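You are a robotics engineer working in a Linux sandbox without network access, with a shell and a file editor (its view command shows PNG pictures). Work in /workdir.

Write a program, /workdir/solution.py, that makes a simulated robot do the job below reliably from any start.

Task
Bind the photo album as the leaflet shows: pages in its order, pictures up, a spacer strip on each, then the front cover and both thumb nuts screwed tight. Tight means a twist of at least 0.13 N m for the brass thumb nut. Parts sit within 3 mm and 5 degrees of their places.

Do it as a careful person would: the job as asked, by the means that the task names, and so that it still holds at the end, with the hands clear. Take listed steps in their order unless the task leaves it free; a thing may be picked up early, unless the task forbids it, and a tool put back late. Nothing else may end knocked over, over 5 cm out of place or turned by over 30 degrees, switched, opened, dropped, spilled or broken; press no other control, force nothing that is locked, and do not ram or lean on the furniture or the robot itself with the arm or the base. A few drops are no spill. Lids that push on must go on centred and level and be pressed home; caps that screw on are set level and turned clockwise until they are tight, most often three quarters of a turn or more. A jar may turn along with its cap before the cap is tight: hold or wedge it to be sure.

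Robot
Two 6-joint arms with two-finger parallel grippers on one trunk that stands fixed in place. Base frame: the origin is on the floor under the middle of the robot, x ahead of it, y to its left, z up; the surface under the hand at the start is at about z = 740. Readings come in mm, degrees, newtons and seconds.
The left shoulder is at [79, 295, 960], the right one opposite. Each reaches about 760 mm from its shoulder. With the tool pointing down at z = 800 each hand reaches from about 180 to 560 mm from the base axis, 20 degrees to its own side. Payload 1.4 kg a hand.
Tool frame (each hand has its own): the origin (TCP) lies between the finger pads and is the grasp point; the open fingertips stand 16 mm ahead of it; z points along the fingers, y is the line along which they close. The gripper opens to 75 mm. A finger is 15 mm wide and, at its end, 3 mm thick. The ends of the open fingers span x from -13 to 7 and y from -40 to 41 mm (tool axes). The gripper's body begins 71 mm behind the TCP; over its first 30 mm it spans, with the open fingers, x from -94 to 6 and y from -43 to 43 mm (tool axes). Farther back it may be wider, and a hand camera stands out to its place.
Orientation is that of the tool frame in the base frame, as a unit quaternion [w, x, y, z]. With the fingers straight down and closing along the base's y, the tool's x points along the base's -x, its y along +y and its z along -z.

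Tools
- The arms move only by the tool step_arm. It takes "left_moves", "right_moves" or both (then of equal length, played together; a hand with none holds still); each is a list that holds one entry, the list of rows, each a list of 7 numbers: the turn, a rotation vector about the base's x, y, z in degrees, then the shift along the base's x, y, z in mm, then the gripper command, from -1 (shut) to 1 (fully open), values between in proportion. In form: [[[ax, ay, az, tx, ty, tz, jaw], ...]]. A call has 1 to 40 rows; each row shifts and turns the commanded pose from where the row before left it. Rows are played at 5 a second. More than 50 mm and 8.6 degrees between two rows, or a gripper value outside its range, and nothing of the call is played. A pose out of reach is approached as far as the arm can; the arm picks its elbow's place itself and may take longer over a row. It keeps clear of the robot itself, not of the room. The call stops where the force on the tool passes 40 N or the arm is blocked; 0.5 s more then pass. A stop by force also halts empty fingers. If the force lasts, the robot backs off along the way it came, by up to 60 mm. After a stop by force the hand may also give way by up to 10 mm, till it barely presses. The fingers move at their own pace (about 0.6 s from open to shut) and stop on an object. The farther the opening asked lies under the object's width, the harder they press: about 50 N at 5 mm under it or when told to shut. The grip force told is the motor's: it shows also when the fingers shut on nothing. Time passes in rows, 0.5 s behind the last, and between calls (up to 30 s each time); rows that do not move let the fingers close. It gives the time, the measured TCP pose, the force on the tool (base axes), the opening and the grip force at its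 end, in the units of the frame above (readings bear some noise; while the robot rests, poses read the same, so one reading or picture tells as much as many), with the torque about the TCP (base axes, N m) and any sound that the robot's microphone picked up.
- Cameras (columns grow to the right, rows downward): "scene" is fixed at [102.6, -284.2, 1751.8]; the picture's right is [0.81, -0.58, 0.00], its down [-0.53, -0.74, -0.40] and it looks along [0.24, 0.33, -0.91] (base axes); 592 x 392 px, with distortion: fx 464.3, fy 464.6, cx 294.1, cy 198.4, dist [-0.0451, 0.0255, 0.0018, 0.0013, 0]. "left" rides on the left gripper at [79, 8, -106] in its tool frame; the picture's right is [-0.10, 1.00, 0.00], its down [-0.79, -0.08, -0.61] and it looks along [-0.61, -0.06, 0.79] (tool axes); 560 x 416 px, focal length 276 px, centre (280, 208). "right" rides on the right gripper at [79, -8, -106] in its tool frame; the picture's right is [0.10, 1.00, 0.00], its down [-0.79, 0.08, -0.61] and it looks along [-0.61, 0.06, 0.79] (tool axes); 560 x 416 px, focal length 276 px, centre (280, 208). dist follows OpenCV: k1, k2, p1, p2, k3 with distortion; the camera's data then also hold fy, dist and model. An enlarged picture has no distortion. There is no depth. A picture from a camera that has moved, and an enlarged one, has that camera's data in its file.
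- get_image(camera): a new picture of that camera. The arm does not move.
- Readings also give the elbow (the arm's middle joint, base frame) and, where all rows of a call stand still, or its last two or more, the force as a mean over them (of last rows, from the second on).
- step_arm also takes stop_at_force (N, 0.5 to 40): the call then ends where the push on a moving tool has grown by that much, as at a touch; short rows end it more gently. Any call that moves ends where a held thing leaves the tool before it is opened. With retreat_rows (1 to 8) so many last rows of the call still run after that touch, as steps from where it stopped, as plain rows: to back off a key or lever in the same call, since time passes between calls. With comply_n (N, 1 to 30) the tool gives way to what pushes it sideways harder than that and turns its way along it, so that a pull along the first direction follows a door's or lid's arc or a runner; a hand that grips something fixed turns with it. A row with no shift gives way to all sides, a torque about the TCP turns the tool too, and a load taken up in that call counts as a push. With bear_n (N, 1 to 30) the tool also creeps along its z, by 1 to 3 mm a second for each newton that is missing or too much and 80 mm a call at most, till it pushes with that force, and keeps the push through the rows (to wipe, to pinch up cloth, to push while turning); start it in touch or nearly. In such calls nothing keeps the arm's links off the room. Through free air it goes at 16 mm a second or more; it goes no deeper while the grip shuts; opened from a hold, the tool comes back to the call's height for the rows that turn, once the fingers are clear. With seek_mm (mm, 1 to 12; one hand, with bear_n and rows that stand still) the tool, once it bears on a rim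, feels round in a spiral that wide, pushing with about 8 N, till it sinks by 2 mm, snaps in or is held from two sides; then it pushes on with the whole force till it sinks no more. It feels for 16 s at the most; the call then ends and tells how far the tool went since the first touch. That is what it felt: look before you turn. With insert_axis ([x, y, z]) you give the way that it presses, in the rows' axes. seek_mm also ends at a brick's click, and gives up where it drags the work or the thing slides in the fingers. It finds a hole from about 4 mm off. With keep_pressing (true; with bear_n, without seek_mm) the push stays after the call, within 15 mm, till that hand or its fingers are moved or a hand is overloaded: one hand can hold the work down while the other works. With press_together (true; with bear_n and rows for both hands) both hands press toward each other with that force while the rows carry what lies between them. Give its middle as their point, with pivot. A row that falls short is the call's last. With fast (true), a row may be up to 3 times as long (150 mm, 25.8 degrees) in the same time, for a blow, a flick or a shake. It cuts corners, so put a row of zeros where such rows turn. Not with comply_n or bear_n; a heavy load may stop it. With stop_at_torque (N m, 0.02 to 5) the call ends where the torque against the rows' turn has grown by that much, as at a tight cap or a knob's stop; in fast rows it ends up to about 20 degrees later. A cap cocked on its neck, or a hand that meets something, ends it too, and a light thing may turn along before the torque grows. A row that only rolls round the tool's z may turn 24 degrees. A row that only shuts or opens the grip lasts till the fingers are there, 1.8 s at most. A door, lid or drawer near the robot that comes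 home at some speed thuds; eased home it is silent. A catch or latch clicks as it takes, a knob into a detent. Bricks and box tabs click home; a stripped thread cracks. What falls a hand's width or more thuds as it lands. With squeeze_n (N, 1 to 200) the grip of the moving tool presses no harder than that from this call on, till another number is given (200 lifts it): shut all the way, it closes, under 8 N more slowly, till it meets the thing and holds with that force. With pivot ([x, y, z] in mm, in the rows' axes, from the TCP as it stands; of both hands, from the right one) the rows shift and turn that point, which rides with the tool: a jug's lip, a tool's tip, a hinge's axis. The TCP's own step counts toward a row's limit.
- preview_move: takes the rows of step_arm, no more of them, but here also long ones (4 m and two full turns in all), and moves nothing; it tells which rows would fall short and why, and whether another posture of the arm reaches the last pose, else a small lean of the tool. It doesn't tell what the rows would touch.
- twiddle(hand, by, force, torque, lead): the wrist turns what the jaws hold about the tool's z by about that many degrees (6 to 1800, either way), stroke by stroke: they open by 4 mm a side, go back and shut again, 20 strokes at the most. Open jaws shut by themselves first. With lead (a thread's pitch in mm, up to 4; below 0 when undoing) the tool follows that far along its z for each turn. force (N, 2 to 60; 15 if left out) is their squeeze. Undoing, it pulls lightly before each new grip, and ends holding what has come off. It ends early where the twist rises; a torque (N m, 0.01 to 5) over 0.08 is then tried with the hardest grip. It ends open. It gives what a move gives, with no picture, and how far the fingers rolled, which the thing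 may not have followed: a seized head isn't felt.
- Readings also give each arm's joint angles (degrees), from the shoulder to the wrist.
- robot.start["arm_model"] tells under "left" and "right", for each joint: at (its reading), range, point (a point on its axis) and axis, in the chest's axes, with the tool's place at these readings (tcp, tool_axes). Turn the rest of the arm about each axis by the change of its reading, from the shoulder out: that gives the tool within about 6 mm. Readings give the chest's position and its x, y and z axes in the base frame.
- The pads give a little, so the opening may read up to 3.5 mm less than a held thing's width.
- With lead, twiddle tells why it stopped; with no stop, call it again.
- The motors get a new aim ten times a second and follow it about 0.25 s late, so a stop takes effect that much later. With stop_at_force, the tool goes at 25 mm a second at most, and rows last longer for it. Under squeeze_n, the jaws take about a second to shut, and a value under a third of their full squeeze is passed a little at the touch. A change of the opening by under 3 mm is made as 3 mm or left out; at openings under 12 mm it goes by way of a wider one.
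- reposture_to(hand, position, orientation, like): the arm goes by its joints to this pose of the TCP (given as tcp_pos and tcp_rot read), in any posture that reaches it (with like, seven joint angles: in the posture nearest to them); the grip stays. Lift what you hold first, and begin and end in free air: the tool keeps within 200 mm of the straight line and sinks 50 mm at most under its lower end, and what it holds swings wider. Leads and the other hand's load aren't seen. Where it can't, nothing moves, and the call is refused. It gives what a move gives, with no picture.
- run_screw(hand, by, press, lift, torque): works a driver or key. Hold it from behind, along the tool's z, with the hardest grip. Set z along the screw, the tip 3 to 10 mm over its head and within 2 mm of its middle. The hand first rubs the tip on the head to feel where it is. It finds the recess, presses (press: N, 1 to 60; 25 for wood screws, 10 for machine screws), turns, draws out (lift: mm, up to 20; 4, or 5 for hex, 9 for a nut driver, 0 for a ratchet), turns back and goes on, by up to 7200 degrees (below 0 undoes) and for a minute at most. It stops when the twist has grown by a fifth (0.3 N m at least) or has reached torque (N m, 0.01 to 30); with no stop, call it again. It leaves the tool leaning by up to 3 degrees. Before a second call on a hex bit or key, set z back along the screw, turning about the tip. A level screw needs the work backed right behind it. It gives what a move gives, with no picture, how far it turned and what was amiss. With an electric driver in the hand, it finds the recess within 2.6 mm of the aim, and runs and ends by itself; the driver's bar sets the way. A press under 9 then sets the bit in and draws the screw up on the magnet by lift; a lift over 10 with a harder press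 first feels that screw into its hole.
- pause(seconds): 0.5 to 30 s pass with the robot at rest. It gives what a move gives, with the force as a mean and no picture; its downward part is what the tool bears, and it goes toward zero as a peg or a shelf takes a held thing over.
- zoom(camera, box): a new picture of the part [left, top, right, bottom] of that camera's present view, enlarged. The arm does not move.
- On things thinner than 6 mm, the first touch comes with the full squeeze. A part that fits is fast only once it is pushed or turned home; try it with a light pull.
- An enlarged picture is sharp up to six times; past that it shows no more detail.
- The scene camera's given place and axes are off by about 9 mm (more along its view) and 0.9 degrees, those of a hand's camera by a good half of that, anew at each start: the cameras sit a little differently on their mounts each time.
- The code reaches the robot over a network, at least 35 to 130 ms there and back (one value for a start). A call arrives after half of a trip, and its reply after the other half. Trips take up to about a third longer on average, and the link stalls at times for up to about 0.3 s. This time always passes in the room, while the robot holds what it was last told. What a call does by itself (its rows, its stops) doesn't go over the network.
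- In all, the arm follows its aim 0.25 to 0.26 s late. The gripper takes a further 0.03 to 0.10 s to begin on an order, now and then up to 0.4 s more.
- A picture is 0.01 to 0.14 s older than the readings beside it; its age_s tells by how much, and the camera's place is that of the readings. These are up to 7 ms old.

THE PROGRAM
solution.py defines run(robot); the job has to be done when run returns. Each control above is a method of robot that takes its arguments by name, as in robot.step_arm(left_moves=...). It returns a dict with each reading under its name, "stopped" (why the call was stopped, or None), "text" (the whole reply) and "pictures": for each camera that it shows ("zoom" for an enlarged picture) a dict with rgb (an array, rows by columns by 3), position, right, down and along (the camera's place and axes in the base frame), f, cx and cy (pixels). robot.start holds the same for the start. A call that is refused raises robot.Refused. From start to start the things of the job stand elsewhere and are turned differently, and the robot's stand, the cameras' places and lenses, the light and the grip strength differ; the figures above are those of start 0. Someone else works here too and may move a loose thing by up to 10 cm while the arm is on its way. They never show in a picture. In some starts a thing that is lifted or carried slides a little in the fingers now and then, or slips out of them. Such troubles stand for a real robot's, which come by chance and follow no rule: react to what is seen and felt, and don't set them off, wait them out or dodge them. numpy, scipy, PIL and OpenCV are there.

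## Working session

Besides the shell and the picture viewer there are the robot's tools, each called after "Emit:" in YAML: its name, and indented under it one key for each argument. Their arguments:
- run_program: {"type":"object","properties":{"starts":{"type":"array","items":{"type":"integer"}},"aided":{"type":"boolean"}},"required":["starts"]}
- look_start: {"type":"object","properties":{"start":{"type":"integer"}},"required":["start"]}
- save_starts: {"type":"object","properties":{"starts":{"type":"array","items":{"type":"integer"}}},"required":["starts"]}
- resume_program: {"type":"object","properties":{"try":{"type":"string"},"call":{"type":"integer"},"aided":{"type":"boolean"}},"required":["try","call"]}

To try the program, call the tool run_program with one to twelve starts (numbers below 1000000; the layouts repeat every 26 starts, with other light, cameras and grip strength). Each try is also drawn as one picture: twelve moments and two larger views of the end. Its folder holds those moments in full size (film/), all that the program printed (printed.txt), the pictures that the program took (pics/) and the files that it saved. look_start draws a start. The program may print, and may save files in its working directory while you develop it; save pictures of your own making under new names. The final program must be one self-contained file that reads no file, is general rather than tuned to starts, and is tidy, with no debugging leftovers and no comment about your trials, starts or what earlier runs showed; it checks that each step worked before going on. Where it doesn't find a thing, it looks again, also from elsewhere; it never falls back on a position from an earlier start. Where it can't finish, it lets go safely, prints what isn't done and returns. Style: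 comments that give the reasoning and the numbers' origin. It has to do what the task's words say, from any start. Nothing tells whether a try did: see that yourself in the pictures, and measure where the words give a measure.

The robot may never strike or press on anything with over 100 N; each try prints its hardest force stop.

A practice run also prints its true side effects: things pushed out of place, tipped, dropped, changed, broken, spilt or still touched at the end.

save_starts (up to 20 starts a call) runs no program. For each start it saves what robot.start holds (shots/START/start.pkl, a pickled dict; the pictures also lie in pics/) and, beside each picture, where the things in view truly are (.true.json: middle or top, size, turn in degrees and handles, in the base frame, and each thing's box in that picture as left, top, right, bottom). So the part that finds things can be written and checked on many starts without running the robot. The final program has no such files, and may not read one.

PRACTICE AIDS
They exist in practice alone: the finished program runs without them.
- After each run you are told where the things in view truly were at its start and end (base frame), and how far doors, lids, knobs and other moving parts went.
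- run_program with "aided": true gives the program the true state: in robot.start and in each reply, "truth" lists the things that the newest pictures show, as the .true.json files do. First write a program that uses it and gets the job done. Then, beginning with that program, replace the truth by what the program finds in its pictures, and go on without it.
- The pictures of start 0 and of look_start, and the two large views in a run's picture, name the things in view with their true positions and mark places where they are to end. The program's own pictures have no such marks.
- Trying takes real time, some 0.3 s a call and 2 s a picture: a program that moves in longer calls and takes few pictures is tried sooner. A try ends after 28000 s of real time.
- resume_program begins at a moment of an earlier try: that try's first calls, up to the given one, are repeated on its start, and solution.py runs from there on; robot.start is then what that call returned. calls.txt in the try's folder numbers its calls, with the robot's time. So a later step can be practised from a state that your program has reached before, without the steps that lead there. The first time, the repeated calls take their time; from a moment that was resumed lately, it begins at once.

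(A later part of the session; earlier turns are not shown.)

```bash
cd /workdir && cat src/j_fall.py
```

```text
# ---------------------------------------------------------------- a sheet that has fallen
# It comes to lie any way round, leaning on a rack, the jig or another sheet. One hand pinches
# it by a raised edge; then the hands pass it on till the right one has it by its free end.

MIDDLE, HALF = shift(0, -64, 1), np.array([53, 75])     # a sheet's middle and half size
PINCH = 24      # mm that the fingers are open by as they come to its rim
SEARCH = (("right", RACKS, (-0.6, 0, 1)), ("right", RACKS, (-0.1, 0.4, 1)), ("left", JIG, (-0.4, 0, 1)),
          ("left", JIG, (0.2, 0.5, 1)), ("right", RACKS, (-0.1, -0.5, 1)), ("right", JIG, (0.2, -0.3, 1)),
          ("left", TRAY, (-0.2, 0, 1)), ("right", RACKS, (0.3, 0, 1)))

# The directions of the sheets' hues, from and to, and their least depth: lamplight pales
# them, but yellow and orange have to be told from wood.
HUES = dict(pink=(-28, 35, 0.2), orange=(45, 74, 1.6), yellow=(76, 110, 1.15),
            green=(115, 175, 0.5), navy=(-145, -90, 0.5), purple=(-85, -28, 0.4))


def patches_of(picture, colour, cast_of_light):
    """The pixels that have the hue of a sheet."""
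    hue = (tone(cv2.GaussianBlur(picture.rgb, (0, 0), 0.7)) - cast_of_light)[..., 1:]
    first, last, depth = HUES[colour]
    direction = np.degrees(np.arctan2(hue[..., 1], hue[..., 0]))
    return (direction > first) & (direction < last) & (norm(hue) > depth)


class Sighting:
    """What every second pixel of a picture tells about a missing sheet."""

    def __init__(self, picture, colour, scene, cast_of_light):
        self.picture, self.eye = picture, picture.view.T[:3, 3]
        self.patches = patches_of(picture, colour, cast_of_light)[::2, ::2]
        self.pixels = 2.0 * np.moveaxis(np.indices(self.patches.shape)[::-1], 0, -1)
        self.shown = picture.shows(self.pixels)
        depth, tones = cast(scene, self.eye, picture.rays(self.pixels.reshape(-1, 2)))
        self.depth = depth.reshape(self.shown.shape).astype(np.float32)
        # Photos, the leaflet and the back cover may have the same hue, so they count for little.
        alike = cdist(tones, tone([COLOURS["white"], COLOURS["blue" if colour == "navy" else "white"]])).min(1) < 0.01
        self.counts = (self.patches * self.shown * np.where(alike, 0.2, 1).reshape(self.shown.shape)).astype(np.float32)

    def support(self, poses):
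        """How much of a plain sheet at each pose is seen in its hue, less how much of its margin is not."""
        X = corners(np.linspace(-50, 50, 9), np.linspace(-72, 72, 12), [0])
        margin = (abs(X[:, :2]) > HALF - 4).any(1)
        X = X @ np.swapaxes(poses[:, :3, :3], 1, 2) + poses[:, None, :3, 3]
        u = (self.picture.project(X) / 2).astype(np.float32)
        other = (self.shown & ~self.patches).astype(np.float32)
        good, bad = (cv2.remap(image, u, None, cv2.INTER_LINEAR) for image in (self.counts, other))
        seen = cv2.remap(self.depth, u, None, cv2.INTER_NEAREST) > norm(X - self.eye) - 4
        facing = abs((poses[:, :3, 2] * unit(poses[:, :3, 3] - self.eye)).sum(1))
        return facing * (seen * (good - 0.5 * margin * bad)).mean(1)


def guess_sheet(sightings):
    """The pose of a sheet's middle that the pictures support best, and that support."""
    def poses(x):
        T = np.tile(np.eye(4), (x.shape[1], 1, 1))
        T[:, :3, :3] = Rotation.from_euler("ZXY", x[3:].T, degrees=True).as_matrix()
        T[:, :3, 3] = x[:3].T
        T[:, 2, 3] += abs(T[:, 2, :2]) @ HALF       # x[2] is the height of its lowest corner
        return T

    ranges = [(-230, 230), (-470, 250), (TABLE_Z, 815), (-90, 90), (-100, 100), (-100, 100)]
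    best = min((differential_evolution(lambda x: -sum(each.support(poses(x)) for each in sightings), ranges,
                                       popsize=40, maxiter=120, seed=seed, polish=False, vectorized=True,
                                       updating="deferred") for seed in range(3)), key=lambda result: result.fun)
    return poses(best.x[:, None])[0], -best.fun


def rim_grip(x, y, heading, roll, depth=20, tilt=0):
    """From a sheet's middle: the tool that reaches `depth` over its rim at x, y, by the faces.

    A tool that comes tilted from above takes the rim on its lower finger.
    """
    return (shift(x, y) @ turn(z=heading) @ turn(x=-tilt) @ shift(0, depth - 16, min(0.4 * tilt, PINCH / 2))
            @ turn(x=90) @ DOWN @ turn(z=roll))


def rim_holds(across, along, slants):
    """Places on a sheet's ends and sides, with the headings and rolls that a hand may have there."""
    places = [(x, -75 * s, 90 - 90 * s) for x in across for s in (-1, 1)]
    places += [(53 * s, y, 90 * s) for y in along for s in (-1, 1)]
    holds = [(x, y, inward + slant, roll) for x, y, inward in places for slant in slants for roll in (0, 180)]
    return [hold for hold in holds if (abs(apply(rim_grip(*hold), (0, 0, 16))[:2]) < HALF - 3).all()]


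class Hold:
    """One hand's pose T from a sheet, with its arm's postures for the places where the hands may meet."""

    def __init__(self, rig, arm, T, places):
        self.arm, self.T = arm, T
        q, spare = arm.solve(places @ T)
        self.places = np.argsort(-spare)[:max(1, (spare > 6).sum())]
        # Before it takes the sheet, a hand looks at either face aslant, its fingers toward the middle.
        looks = [pose(MIDDLE[:3, 3], T) @ turn(x=slant) @ shift(z=-160) for slant in (-40, 40)]
        poses = places[self.places, None] @ np.array([T, T @ shift(z=-55)] + looks)
        q, spare = arm.solve(poses.reshape(-1, 4, 4), np.repeat(q[self.places], 4, 0))
        # Folded past 150 degrees, the forearm comes close to the upper arm.
        ease = np.min([spare, 150 - q[:, 2], rig.room(arm, q, opening=75, others=[]) - 20], 0).reshape(-1, 4)
        chosen = np.arange(len(ease))[:, None], np.where(ease[:, 2:3] > ease[:, 3:], (0, 1, 2), (0, 1, 3))
        self.postures, self.ease = q.reshape(-1, 4, 6)[chosen], ease[chosen]    # at, before, looking

    def meeting(self, taking):
        """The best postures for this arm to offer the sheet in and the other to look from, or None."""
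        _, own, other = np.intersect1d(self.places, taking.places, return_indices=True)
        ease = np.minimum(self.ease[own, :2].min(1), taking.ease[other].min(1)) * (self.arm is not taking.arm)
        for k in np.argsort(-ease)[:min(4, (ease > 6).sum())]:
            offering, coming = self.postures[own[k], 0], taking.postures[other[k]]
            (X, r), (Y, s) = self.arm.balls(offering, PINCH), taking.arm.balls(coming, 40)
            if (norm(Y[:, :, None] - X) - s[:, None] - r)[:, :ARM_BALLS, :ARM_BALLS].min() > BERTH + 4:
                return offering, coming[2]
        return None


class Rescuer(Stacker):
    def sight(self, picture, sheet, cast_of_light):
        return Sighting(picture, sheet.colour, [body for body in self.scene if body is not sheet], cast_of_light)

    def orient(self, sheet, pictures, cast_of_light):
        """Fit a sheet each of the four ways round that look alike from afar, and keep the one that
        best explains the first picture, with its holes and photo. Returns whether it fits well."""
        seen, middle, fits = self.sight(pictures[0], sheet, cast_of_light), sheet.T @ MIDDLE, []
        for way in (turn(), turn(x=180), turn(y=180), turn(z=180)):
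            sheet.T = middle @ way @ inv(MIDDLE)
            share = fit(pictures, [sheet], [Freedom(sheet, (4, 4, 4, 3, 3, 3), middle)], self.in_view())[0]
            tones = cast(self.in_view() + [sheet], seen.eye, pictures[0].rays(seen.pixels[seen.shown]))[1]
            drawn = norm(tones - tone(COLOURS[sheet.colour])) < 0.01
            fits.append(((drawn == seen.patches[seen.shown]).mean() + 0.1 * share, share, sheet.T))
        note("  orient", np.array([f[:2] for f in fits]).round(3).ravel().tolist())
        _, share, sheet.T = max(fits, key=lambda each: each[0])
        return share > 0.6

    def locate(self, sheet):
        """Look all over the board for a sheet, and closely at where it seems to be."""
        self.scene = [body for body in self.scene if body is not sheet]
        sightings = []

        def search(arm, points, direction, distance):
            wide = self.look(arm, points, direction, distance, margin=35)
            arm.cast_of_light = self.light_in(wide)
            sightings.append(self.sight(wide, sheet, arm.cast_of_light))
            middle, support = guess_sheet(sightings) if len(sightings) > 1 else (MIDDLE, 0)
            sheet.T = middle @ inv(MIDDLE)
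            note("search", arm.side, middle[:3, 3], middle[:3, 2], round(support, 2))
            return support > 0.2

        for arm, points, direction in SEARCH:
            if not search(getattr(self, arm), points, direction, 330):
                continue
            middle = sheet.T @ MIDDLE
            eye = self.right if middle[1, 3] < -100 else self.left
            face = middle[:3, 2] * np.sign(middle[2, 2] - 0.2 * middle[0, 2])
            if search(eye, around(sheet, 0), face + (-0.2, 0, 0.9), 290):
                best = sorted(sightings, key=lambda each: -each.support((sheet.T @ MIDDLE)[None])[0])[:3]
                close = self.shoot(eye, sightings[-1].picture.view, around(sheet, 15))
                if self.orient(sheet, [close] + [each.picture for each in best], eye.cast_of_light):
                    return self.scene.append(sheet)
        raise Trouble(f"the {sheet.name} is not to be found")

    def plan_pinch(self, sheet, shunned):
        """The arm, its poses (above, before, at and after the grip) and the hold that suit best."""
        middle = sheet.T @ MIDDLE @ turn(x=180 * (sheet.T[2, 2] < 0))
        outline = corners((-53, 53), (-75, 75), [0])
        holds = rim_holds((-49, -35, 0, 35, 49), (-71, -55, -20, 20, 55, 71), (-60, -40, -20, 0, 20, 40, 60))
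        plans, costs = [], []
        for hold, depth, tilt in itertools.product(holds, (20, 12), (0, 15, 30, 45)):
            T, grip = middle @ rim_grip(*hold, depth, tilt), rim_grip(*hold, depth)
            back = pose(-(depth + 8) * (middle @ turn(z=hold[2]))[:3, 1])
            # Once raised, the sheet swings into line with the fingers; it has to clear the jig then.
            out = unit((0, 0, 1.5) - T[:3, 2])
            rise = max(40, JIG_Z + 15 - apply(T @ inv(grip), outline)[:, 2].min())
            plans.append(([pose(50 * out) @ back @ T, back @ T, T, pose(out * rise / out[2]) @ T], middle @ grip))
            costs.append(0.15 * tilt - 0.4 * depth + 6 * sum(norm(gap(T, S)) < 35 for S in shunned))
        merits = []
        for arm in self.arms:
            q, spare = arm.solve(np.array([poses[2] for poses, _ in plans]))
            some, merit = np.flatnonzero(spare > 2), np.full(len(plans), -np.inf)
            if len(some):
                q, spare = arm.solve(np.concatenate([plans[k][0] for k in some]), np.repeat(q[some], 4, 0))
                room = self.room(arm, q, [sheet], PINCH, []).reshape(-1, 4).min(1)
                room = np.minimum(room, self.room(arm, q[::4], (), PINCH, []) - 6)
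                spare = spare.reshape(-1, 4).min(1)
                merit[some] = np.where((room > -3) & (spare > 2), np.minimum(room, 8) + 0.3 * np.minimum(spare, 10), -np.inf)
            merits.append(merit - costs)
        side, best = np.unravel_index(np.argmax(merits), np.shape(merits))
        note("pinch", side, np.isfinite(merits).sum(1), round(merits[side][best], 1), list(itertools.product(holds, (20, 12), (0, 15, 30, 45)))[best])
        if not np.isfinite(merits[side][best]):
            raise Trouble(f"neither hand can get hold of the {sheet.name} where it lies")
        return self.arms[side], plans[best][0], inv(sheet.T) @ plans[best][1]

    def pinch(self, sheet, shunned):
        """Take a fallen sheet by its rim, in a way that has not failed before."""
        arm, (above, before, at, after), hold = self.plan_pinch(sheet, shunned)
        shunned.append(at)
        self.park(self.other(arm))
        self.do(Path(arm).grip(PINCH))
        self.travel(arm, self.reach(arm, above, self.reach(arm, at)), way=(before - above)[:3, 3] / 4)
        wide = self.fix(arm)
        error = arm.tool() @ arm.mount @ inv(wide.view.T)
        self.play(Path(arm).line(error @ before, 6).rest(1).line(error @ at, 3).rest(1).grip(0).rest(4), squeeze_n=30)
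        note("pinched", arm.opening, gap(error @ at, at))
        self.scene.remove(sheet)
        self.hold_by(arm, sheet, hold)
        self.do(Path(arm).line(error @ after, 6).rest(2))
        note("raised", arm.opening)

    def hold_by(self, arm, sheet, hold):
        arm.load, arm.load_in_hand, arm.load_in_lens = sheet, inv(hold), inv(hold @ arm.mount)
        # Should the job be given up, the sheet is stood on the mat so that it tips against the jig.
        T = turn(y=-20) @ DOWN
        lowest = min(apply(T @ inv(hold) @ MIDDLE, corners((-53, 53), (-75, 75), [0])), key=lambda X: X[2])
        arm.taken_at = pose((0, -130, MAT_Z) - lowest) @ T

    def plan_passes(self, grip):
        """Places for the hands to meet, and holds from which passes lead to `grip`, the fewest first."""
        places = np.tile(np.eye(4), (1000, 1, 1))       # any way round, before the chest
        places[:, :3, :3] = Rotation.random(len(places), self.rng).as_matrix()
        places[:, :3, 3] = self.rng.uniform((400, -70, 990), (560, 70, 1100), (len(places), 3))
        places = self.left.stand @ places @ inv(MIDDLE)
        holds = [Hold(self, self.right, grip, places)]
        others = [Hold(self, arm, MIDDLE @ rim_grip(*hold), places)
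                  for arm in self.arms for hold in rim_holds((-33, 33), (55, 0, -55), (0, -35, 35))]
        for later in holds:     # the list grows as it is gone through
            holds += [hold for hold in others if hold not in holds and hold.meeting(later)]
        note("holds", len(holds), len(others))
        return places, holds

    def pass_on(self, giver, places, holds):
        """Hand a sheet to the other hand. Returns whether it is now held by the first of the holds."""
        taker, sheet = self.other(giver), giver.load
        now = Hold(self, giver, inv(giver.load_in_hand), places)
        hold = next(filter(now.meeting, holds), None)
        if hold is None:
            raise Trouble(f"the hands cannot pass the {sheet.name} on")
        offering, looking = now.meeting(hold)
        note("meeting", giver.side, offering, looking, hold.T[:3, 3], holds.index(hold))
        self.travel(giver, offering)
        self.do(Path(taker).grip(75))
        self.travel(taker, looking, 5)
        planned = sheet.T @ MIDDLE
        close = self.shoot(taker, View(taker.tool() @ taker.mount), around(sheet, 25))
        if self.orient(sheet, [close], taker.cast_of_light):
            self.hold_by(giver, sheet, inv(sheet.T) @ giver.tool())
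        else:
            sheet.T = planned @ inv(MIDDLE)
        note("  in hand", gap(inv(planned) @ sheet.T @ MIDDLE, np.eye(4)))
        if norm(gap(sheet.T @ MIDDLE, planned)) > 25:       # it has swung far in the fingers: plan anew
            return False
        T = sheet.T @ hold.T
        self.do(Path(taker).grip(40).line(T @ shift(z=-55)).rest(1).line(T, 4).rest(1).grip(0).rest(4), squeeze_n=30)
        note("  taken", taker.opening)
        if taker.opening > 0.4 * sheet.width:
            giver.load = None
            self.hold_by(taker, sheet, hold.T)
        empty = giver if giver.load is None else taker
        self.do(Path(empty).grip(40).rest(3).along(-60 * empty.tool()[:3, 2], 8))
        self.park(empty)
        return empty is giver and hold is holds[0]

    def rescue(self, sheet, grip, shunned):
        """Get a fallen sheet into the right hand, by the grip that it needs for the posts."""
        places, holds = self.plan_passes(grip)
        self.pinch(sheet, shunned)
        for _ in range(8):
            if self.pass_on(self.left if self.left.load else self.right, places, holds):
                return
        raise Trouble(f"the {sheet.name} does not come right in the hand")
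```

```bash
cd /workdir && cat src/a_geom.py src/b_kit.py src/c_vision.py
```

```text
import itertools
from functools import partial

import cv2
import numpy as np
from numpy.linalg import inv
from scipy.optimize import differential_evolution, least_squares, linear_sum_assignment, linprog
from scipy.spatial.distance import cdist
from scipy.spatial.transform import Rotation


# ---------------------------------------------------------------- rigid motions
# Poses are 4 x 4 matrices in mm; angles are in degrees throughout.

def pose(p=(0, 0, 0), R=None):
    T = np.eye(4)
    T[:3, 3] = p
    if R is not None:
        T[:3, :3] = R[:3, :3]
    return T


def shift(x=0.0, y=0.0, z=0.0):
    return pose((x, y, z))


def turn(x=0.0, y=0.0, z=0.0):
    """The turn by this rotation vector."""
    return pose(R=cv2.Rodrigues(np.radians(np.array([x, y, z], float)))[0])


def from_axes(p, axes):
    """A pose from three told axes, which are rounded and so not quite square."""
    return pose(p, Rotation.from_matrix(np.array(axes, float).T).as_matrix())


def triad(a, b):
    """Square axes (also stacks of them): the first is the unit vector a, the second square to b."""
    b = unit(np.cross(a, b))
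    return np.stack([a, b, np.cross(a, b)], -1)


def motion(d):
    """The pose with shift d[:3] and rotation vector d[3:]."""
    return pose(d[:3], turn(*d[3:]))


def about(point, R):
    """The turn R about a point."""
    return pose(point - R[:3, :3] @ point, R)


def apply(T, X):
    return np.asarray(X, float) @ T[:3, :3].T + T[:3, 3]


def gap(A, B):
    """Shift and turn that lead from pose B to pose A (also for stacks of poses)."""
    R = A[..., :3, :3] @ np.swapaxes(B[..., :3, :3], -1, -2)
    return np.concatenate([A[..., :3, 3] - B[..., :3, 3],
                           Rotation.from_matrix(R).as_rotvec(degrees=True)], -1)


def norm(v):
    return np.linalg.norm(v, axis=-1)


def unit(v):
    v = np.asarray(v, float)
    return v / np.maximum(norm(v), 1e-9)[..., None]


def heading_of(T):
    return np.degrees(np.arctan2(T[1, 0], T[0, 0]))


def level_motion(A, B):
    """The shift and turn on the level that bring pose B nearest to pose A."""
    return shift(*A[:2, 3]) @ turn(z=heading_of(A @ inv(B))) @ shift(*-B[:2, 3])


def corners(x, y, z):
    return np.array(list(itertools.product(x, y, z)), float)


DOWN = turn(y=180)      # the tool with its fingers straight down


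# ---------------------------------------------------------------- the kit
# Sizes of the kit in mm, measured in enlarged pictures. Everything is reckoned in the
# board's frame: origin on the floor under the middle of the jig, y from the racks toward
# the posts, z up. Where the board and the loose parts are is found anew in the pictures.

TABLE_Z, MAT_Z, RAIL_Z, JIG_Z = 740.0, 747.0, 759.0, 782.0
POST_X, POST_RADIUS, POST_HEIGHT, HOLE_RADIUS = 33.1, 2.9, 37.0, 3.8
NUT_RADIUS, NUT_HEIGHT = 10.85, 11.0
THREAD = 9.7        # the length of the posts' thread; they are a little thicker below it
SLOTS = list(itertools.product((45, -105), (-195, -265, -335)))     # x, y of the racks
RAILS = ((20, 105, 275), (-115, 190, 275))                          # x, from y, to y

COLOURS = dict(wood=(215, 175, 120), mat=(135, 135, 135), blue=(75, 98, 145),
               brown=(115, 78, 53), white=(220, 216, 200), brass=(200, 160, 50),
               navy=(40, 55, 90), pink=(200, 125, 140), yellow=(190, 165, 42),
               green=(90, 150, 68), orange=(195, 103, 37), purple=(115, 78, 152))
GLARE = (255, 250, 200)             # brass that mirrors the lamp
PAGE_COLOURS = ("green", "orange", "pink", "purple", "yellow")

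# Logarithms of R, G, B -> brightness and two hue values, which shade leaves nearly alone.
MIX = np.array([[0.3, 2, 1], [0.5, -2, 1], [0.2, 0, -2]], np.float32)


def tone(rgb):
    return np.log(np.asarray(rgb, np.float32) + 12) @ MIX


class Body:
    """A rigid thing of boxes and upright cylinders; holes go through its first box."""

    def __init__(self, name, T, colour="wood", thickness=0.0, width=None):
        self.name, self.T, self.colour, self.thickness = name, T, colour, thickness
        self.width = width or thickness         # between the fingers
        self.boxes, self.rods, self.holes, self.rings = [], [], [], []

    def box(self, x, y, z, colour=None):
        span = np.sort(np.array([x, y, z], float), axis=1).T
        self.boxes.append((span, tone(COLOURS[colour or self.colour])))
        return self

    def punch(self):
        self.holes = [np.array([-POST_X, 0]), np.array([POST_X, 0])]
        self.rings = [(x, z, HOLE_RADIUS) for x in (-POST_X, POST_X) for z in (0, self.thickness)]
        return self

    def distance(self, X):
        """How far points are from the boxes round its pieces (< 0: inside)."""
        spans = np.array(self.spans())
        beyond = abs(apply(inv(self.T), X)[..., None, :] - spans.mean(1)) - np.ptp(spans, axis=1) / 2
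        return (norm(np.maximum(beyond, 0)) + np.minimum(beyond.max(-1), 0)).min(-1)

    def spans(self):
        """Boxes round all its pieces."""
        return [span for span, _ in self.boxes] + [
            np.array([[x - r, -r, 0], [x + r, r, top]]) for x, top, r in self.rods]


def make_board():
    board = Body("board", np.eye(4)).box((-190, 130), (-385, 295), (TABLE_Z, 746))
    board.box((-185, 125), (-380, 290), (746, MAT_Z), "mat")
    board.box((-61, 61), (-83, 83), (MAT_Z, JIG_Z))
    for i, j in itertools.product((-1, 1), repeat=2):       # the jig's corner brackets
        board.box((53.5 * i, 60.4 * i), (59.4 * j, 75.5 * j), (JIG_Z, 785))
        board.box((37.4 * i, 60.4 * i), (75.5 * j, 82.4 * j), (JIG_Z, 785))
    for (x, y0, y1), i in itertools.product(RAILS, (-1, 1)):
        board.box((x + 31 * i, x + 39 * i), (y0, y1), (MAT_Z, RAIL_Z))
    for x, y in SLOTS:
        board.box((x - 45, x + 45), (y - 14, y + 14), (MAT_Z, 751))
        for j in (-1, 1):
            board.box((x - 20, x + 20), (y + 1.5 * j, y + 9.5 * j), (751, 769))
    return board


# Sheets and strips have their origin on the underside, midway between the holes. Those
# of card have rounded edges, so their outlines show as if they began 0.5 mm higher.

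def make_sheet(colour, T):
    if colour == "navy":
        cover = Body("front cover", T, colour, 3).box((-53, 53), (-139, 11), (0, 3))
        return cover.box((-23.7, 23.7), (-117, -35.5), (3, 3.1), "white").punch()      # with its label
    page = Body(colour + " page", T, colour, 1.7).box((-53, 53), (-139, 11), (0.5, 1.7))
    return page.box((-45, 45), (-127, -18), (1.7, 4.6), "white").punch()


def make_spacer(T):
    return Body("spacer strip", T, "brown", 3, 20).box((-53, 53), (-10, 10), (0.5, 3)).punch()


def make_nut(T):
    nut = Body("thumb nut", T, "brass", NUT_HEIGHT, 2 * NUT_RADIUS)
    nut.rods = [(0, NUT_HEIGHT, NUT_RADIUS)]
    nut.rings = [(0, 0, NUT_RADIUS), (0, NUT_HEIGHT, NUT_RADIUS), (0, NUT_HEIGHT, 3.2)]
    return nut


def make_album():
    """The back cover in the jig; its origin is on its top, midway between the posts."""
    album = Body("back cover", shift(0, 64, JIG_Z + 3), "blue").box((-53, 53), (-139, 11), (-3, 0))
    album.rods = [(x, POST_HEIGHT - 1, POST_RADIUS) for x in (-POST_X, POST_X)]
    album.rings = [(x, POST_HEIGHT, 2.1) for x in (-POST_X, POST_X)]    # the chamfered tips
    return album


def leaflet_pose(x, y, z, heading):
    """The leaflet leans back by 30 degrees on its stand; its origin is its lower edge's middle."""
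    return shift(x, y, z) @ turn(z=heading) @ turn(y=30)


def make_leaflet(T):
    return Body("leaflet", T, "white").box((0, 3), (-210, 210), (0, 297))       # an A3 sheet


def make_trunk():
    """In the robot's frame: its plinth, 2 cm larger for the readings' error, its mast, and side limits."""
    trunk = Body("trunk", np.eye(4)).box((-300, 180), (-475, 475), (0, 864)).box((-300, 100), (-150, 150), (0, 1600))
    return trunk.box((-300, 900), (620, 900), (0, 1600)).box((-300, 900), (-900, -700), (0, 1600))


def hand_shape(opening):
    """Convex pieces of the hand in the tool's frame: the two fingers, the rail, the wrist."""
    pieces = [corners((-94, 6), (-43, 43), (-65, -82)), corners((-73, -15), (-29, 29), (-82, -195)),
              corners((-84, 2), (-opening / 2 - 5, opening / 2 + 5), (-58, -65))]
    sections = ((16, -6, 3), (-2, -21, 7), (-30, -41, 13), (-50, -70, 29), (-66, -86, 30))
    for side, (near, far) in itertools.product((-1, 1), zip(sections, sections[1:])):
        pieces.append(np.vstack([corners((back, 5), side * (opening / 2 + np.array([0, thick])), [z])
                                 for z, back, thick in (near, far)]))
    return pieces


# ---------------------------------------------------------------- fitting things to pictures
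# The outlines of the modelled things are drawn into a picture, the nearest true edges are
# looked up across them, and cameras or things are moved till both agree.

class View:
    """The place of a camera, shared by all pictures taken from there."""

    def __init__(self, T):
        self.T = T


class Picture:
    def __init__(self, data, view):
        self.rgb, self.view, self.f = data["rgb"], view, data["f"]
        self.centre = np.array([data["cx"], data["cy"]]) - 0.5
        self.size = np.array(self.rgb.shape[1::-1])
        self.hidden = np.zeros(self.rgb.shape[:2], np.uint8)
        self.ignored = []       # bodies whose outlines are not looked for in it
        self.slopes = {}

    def project(self, X):
        x = apply(inv(self.view.T), X)
        return self.f * x[..., :2] / np.maximum(x[..., 2:], 1e-3) + self.centre

    def rays(self, u):
        x = (np.asarray(u, float) - self.centre) / self.f
        return unit(np.concatenate([x, np.ones_like(x[..., :1])], -1) @ self.view.T[:3, :3].T)

    def on_level(self, u, z):
        """Where the rays through these pixels meet the height z."""
        d, eye = self.rays(u), self.view.T[:3, 3]
        return eye + d * (z - eye[2]) / d[..., 2:]

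    def hide(self, pieces, margin):
        """Blank out convex pieces of the robot, grown by the margin in mm."""
        for X in pieces:
            depth = apply(inv(self.view.T), X)[:, 2]
            if depth.min() > 5:
                hull = cv2.convexHull(np.clip(self.project(X), -2e4, 2e4).astype(np.int32))
                cv2.fillConvexPoly(self.hidden, hull, 1)
                width = min(400, int(2 * margin * self.f / depth.mean()) + 3)
                cv2.polylines(self.hidden, [hull], True, 1, width)

    def shows(self, u):
        inside = ((u > 3) & (u < self.size - 4)).all(-1)
        at = np.where(inside[..., None], u, 0).astype(int)
        return inside & (self.hidden[at[..., 1], at[..., 0]] == 0)

    def edge_strength(self, u, normal, change, blur):
        """How much the pixels u (points x tries) look like edges with this change of tone."""
        if blur not in self.slopes:
            rgb = self.rgb.astype(np.float32)
            soft = cv2.GaussianBlur(rgb, (0, 0), blur)
            # Scaled so that a step reads as its relative height, whatever the blur.
            scale = 0.31 * np.hypot(blur, 1) / (cv2.GaussianBlur(rgb, (0, 0), 3 * blur + 3) + 12)
            self.slopes[blur] = [(cv2.Sobel(soft, -1, a, 1 - a) * scale).astype(np.float32) @ MIX
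                                 for a in (1, 0)]
        gx, gy = (cv2.remap(g, u.astype(np.float32), None, cv2.INTER_LINEAR) for g in self.slopes[blur])
        g = gx * normal[:, None, :1] + gy * normal[:, None, 1:]
        # Which side is brighter depends on the light; which way the hue changes does not.
        bright, hue = abs(g[..., 0]), (g[..., 1:] * unit(change[:, None, 1:])).sum(-1)
        return np.where(changes_hue(change)[:, None], np.maximum(0, 0.6 * hue + 0.8 * bright), bright)


def changes_hue(change):
    return norm(change[:, 1:]) > 0.3


def cast(bodies, eye, rays):
    """Distance and tone of what each ray meets first."""
    nearest = np.full(len(rays), 1e5)
    tones = np.tile(tone(COLOURS["wood"]), (len(rays), 1))
    for body in bodies:
        o, d = apply(inv(body.T), eye), rays @ body.T[:3, :3] + 1e-12
        for k, (span, colour) in enumerate(body.boxes):
            a, b = ((span - o)[:, :, None] / d.T)
            enter, leave = np.minimum(a, b).max(0), np.maximum(a, b).min(0)
            hit = (enter < leave) & (enter > 0) & (enter < nearest)
            for hole in body.holes if k == 0 and hit.any() else ():
                hit &= np.maximum(*(norm(o[:2] + t[:, None] * d[:, :2] - hole)
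                                    for t in (enter, leave))) > HOLE_RADIUS
            nearest[hit], tones[hit] = enter[hit], colour
        for x, top, r in body.rods:
            across, flat = o[:2] - (x, 0), (d[:, :2] ** 2).sum(1)
            middle = -(d[:, :2] @ across) / flat
            half = np.sqrt(np.maximum(middle ** 2 - (across @ across - r * r) / flat, 0))
            a, b = -o[2] / d[:, 2], (top - o[2]) / d[:, 2]
            enter = np.maximum(middle - half, np.minimum(a, b))
            hit = (enter < np.minimum(middle + half, np.maximum(a, b))) & (enter > 0) & (enter < nearest)
            nearest[hit], tones[hit] = enter[hit], tone(COLOURS["brass"])
    return nearest, tones


def outline(body, eye, f):
    """Points, about 7 pixels apart, on the edges that face the eye, with tangents and votes.

    Posts, nuts and holes have few points, yet they are what has to meet: these get more votes.
    """
    o, points, tangents = apply(inv(body.T), eye), [], []

    def line(p, q, pixels=7):
        n = int(norm(q - p) * f / norm(o - np.clip(o, p, q)) / pixels) + 1
        points.append(p + (q - p) * ((np.arange(n) + 0.5) / n)[:, None])
        tangents.append(np.broadcast_to((q - p) / norm(q - p), (n, 3)))

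    for span, _ in body.boxes:
        facing = np.array([o < span[0], o > span[1]])
        for k, i, j in itertools.product(range(3), (0, 1), (0, 1)):
            a, b = (k + 1) % 3, (k + 2) % 3
            if (facing[i, a] or facing[j, b]) and span[1, k] - span[0, k] > 5:
                ends = span.copy()
                ends[:, a], ends[:, b] = span[i, a], span[j, b]
                line(*ends)
    straight = sum(map(len, points))
    for x, top, r in body.rods:
        v = unit(o[:2] - (x, 0))
        for side in (-r, r):
            foot = np.array([x - side * v[1], side * v[0], 0])
            line(foot, foot + (0, 0, top), 4)
    for x, z, r in body.rings:
        a = np.linspace(0, 2 * np.pi, int(1.5 * r * f / norm(o - (x, 0, z))) + 6, endpoint=False)
        points.append(np.c_[x + r * np.cos(a), r * np.sin(a), np.full_like(a, z)])
        tangents.append(np.c_[-np.sin(a), np.cos(a), 0 * a])
    votes = np.where(np.arange(sum(map(len, points))) < straight, 1, 10 if body.rods else 4)
    return apply(body.T, np.vstack(points)), np.vstack(tangents) @ body.T[:3, :3].T, votes


class Edges:
    """The points of some bodies' outlines that a picture should show."""

    def __init__(self, picture, bodies, scene):
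        eye = picture.view.T[:3, 3]
        lines = [outline(body, eye, picture.f) for body in bodies]
        owner = np.repeat(np.arange(len(bodies)), [len(X) for X, *_ in lines])
        X, tangent, votes = map(np.concatenate, zip(*lines))
        shown = picture.shows(picture.project(X)) & np.array([b not in picture.ignored for b in bodies])[owner]
        X, tangent, owner = X[shown], tangent[shown], owner[shown]
        u = picture.project(X)
        normal = unit(picture.project(X + 0.1 * tangent) - u)[:, ::-1] * (-1, 1)
        depth, tones = cast(bodies + [body for body in scene if body not in bodies], eye,
                            picture.rays(np.vstack([u, u + 0.7 * normal, u - 0.7 * normal])))
        _, ahead, behind = np.split(tones, 3)
        seen = depth[:len(u)] > norm(X - eye) - 0.4
        self.picture, self.X, self.u, self.owner = picture, X[seen], u[seen], owner[seen]
        self.normal, self.change = normal[seen].astype(np.float32), (ahead - behind)[seen]
        self.telling = changes_hue(self.change)
        self.votes = np.where(self.telling, votes[shown][seen], 1)

    def flow(self, freedom, bodies):
        """Pixels that each point moves by for one spread of each of the freedom's six ways."""
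        moved = np.array([body in freedom.things for body in bodies], float)[self.owner]
        sign = moved - (self.picture.view in freedom.things)
        step = 1e-3 * sign[:, None, None] * freedom.speeds(self.X)
        return (self.picture.project(self.X[:, None] + step) - self.u[:, None]) / 1e-3

    def candidates(self, reach):
        """Offsets along the normals at which the picture has edges, and their weights."""
        s = np.arange(-reach - 1.0, reach + 2)
        g = self.picture.edge_strength(self.u[:, None] + s[:, None] * self.normal[:, None],
                                       self.normal, self.change, 1.2)
        a, b, c = g[:, :-2], g[:, 1:-1], g[:, 2:]
        weight = np.where((b >= a) & (b > c) & (b > 0.1), np.minimum(b / 0.6, 1), 0)
        return (s[1:-1] + 0.5 * (a - c) / np.minimum(a - 2 * b + c, -1e-6),
                weight * np.where(self.telling, 1, 0.4)[:, None])


class Freedom:
    """Things that may be off together: by about `spread` along and about a frame's axes."""

    def __init__(self, things, spread, frame=None):
        self.things = things if isinstance(things, list) else [things]
        self.spread = np.array(spread, float)
        self.frame = self.things[0].T if frame is None else frame
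        self.used = np.zeros(6)

    def speeds(self, X):
        axes = self.frame[:3, :3].T
        swing = np.radians(np.cross(axes, (X - self.frame[:3, 3])[:, None]))
        return np.concatenate([np.broadcast_to(axes, swing.shape), swing], 1) * self.spread[:, None]

    def move(self, x):
        step = self.frame @ motion(self.spread * x) @ inv(self.frame)
        self.used, self.frame = self.used + x, step @ self.frame
        for thing in self.things:
            thing.T = step @ thing.T


def search(edges, freedom, bodies):
    """Try thousands of places within the freedom, from a blurred picture to the sharp one."""
    rng = np.random.default_rng(0)
    some = rng.permutation(np.flatnonzero(edges.telling))[:250]
    flow = edges.flow(freedom, bodies)[some]
    power, ways = np.linalg.eigh(np.einsum("nia,nja->ij", flow, flow) / len(some))
    pixels = np.sqrt(np.maximum(power, 1e-9))
    tries = np.vstack([np.zeros(6), rng.normal(size=(3000, 6))])
    for blur in (5, 3, 3, 2, 1.2):
        if blur <= max(norm(pixels), 2):
            u = edges.u[some, None] + tries @ flow
            strength = edges.picture.edge_strength(u, edges.normal[some], edges.change[some], blur)
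            score = np.average(np.minimum(strength, 0.6), 0, edges.votes[some]) - 0.002 * (tries ** 2).sum(1)
            best = tries[np.argsort(-score)[:25]]
            scatter = (rng.normal(size=(1250, 6)) * np.minimum(0.6, 0.7 * blur / pixels)) @ ways.T
            tries = np.vstack([best, np.repeat(best, 50, 0) + scatter])
    freedom.move(tries[0])


def fit(pictures, bodies, freedoms, scene, coarse=True):
    """Move what is free till the bodies' outlines lie on the pictures' edges.

    With `coarse`, the first freedom is searched in the first picture beforehand. Returns
    for each body the share of its visible outline that found an edge (0 if it is unseen).
    """
    if coarse:
        edges = Edges(pictures[0], [b for b in bodies if b in freedoms[0].things] or bodies, scene)
        if edges.telling.sum() > 10:
            search(edges, freedoms[0], [b for b in bodies if b in freedoms[0].things] or bodies)
    for widths in ((4, 3, 2, 1.5), (1.5, 1, 0.8, 0.8)):
        sets = [e for e in (Edges(picture, bodies, scene) for picture in pictures) if len(e.u)]
        if not sets:
            return np.zeros(len(bodies))
        A = np.vstack([np.hstack([np.einsum("nia,na->ni", e.flow(freedom, bodies), e.normal)
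                                  for freedom in freedoms]) for e in sets])
        offsets, weights = (np.vstack(part) for part in
                            zip(*(e.candidates(int(2 * widths[0] + 1)) for e in sets)))
        used = np.concatenate([freedom.used for freedom in freedoms])
        x, rows, votes = np.zeros(len(used)), np.arange(len(A)), np.concatenate([e.votes for e in sets])
        for width in np.repeat(widths, 3):
            pull = weights / (1 + ((offsets - (A @ x)[:, None]) / width) ** 2) ** 2
            choice = pull.argmax(1)
            # Neighbouring points err alike, so each counts as if it were good to 1.5 pixels.
            weight, offset = votes * pull[rows, choice] / 1.5 ** 2, offsets[rows, choice]
            x = np.linalg.solve((A.T * weight) @ A + np.eye(len(x)), (A.T * weight) @ offset - used)
        for freedom, part in zip(freedoms, x.reshape(-1, 6)):
            freedom.move(part)
    for picture in pictures:
        picture.slopes.clear()      # they take much memory
    owner, telling = (np.concatenate([getattr(e, key) for e in sets]) for key in ("owner", "telling"))
    found = telling & (weight > 0) & (abs(offset - A @ x) < 1.3)
    return np.bincount(owner, found, len(bodies)) / (np.bincount(owner, telling, len(bodies)) + 4)
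```

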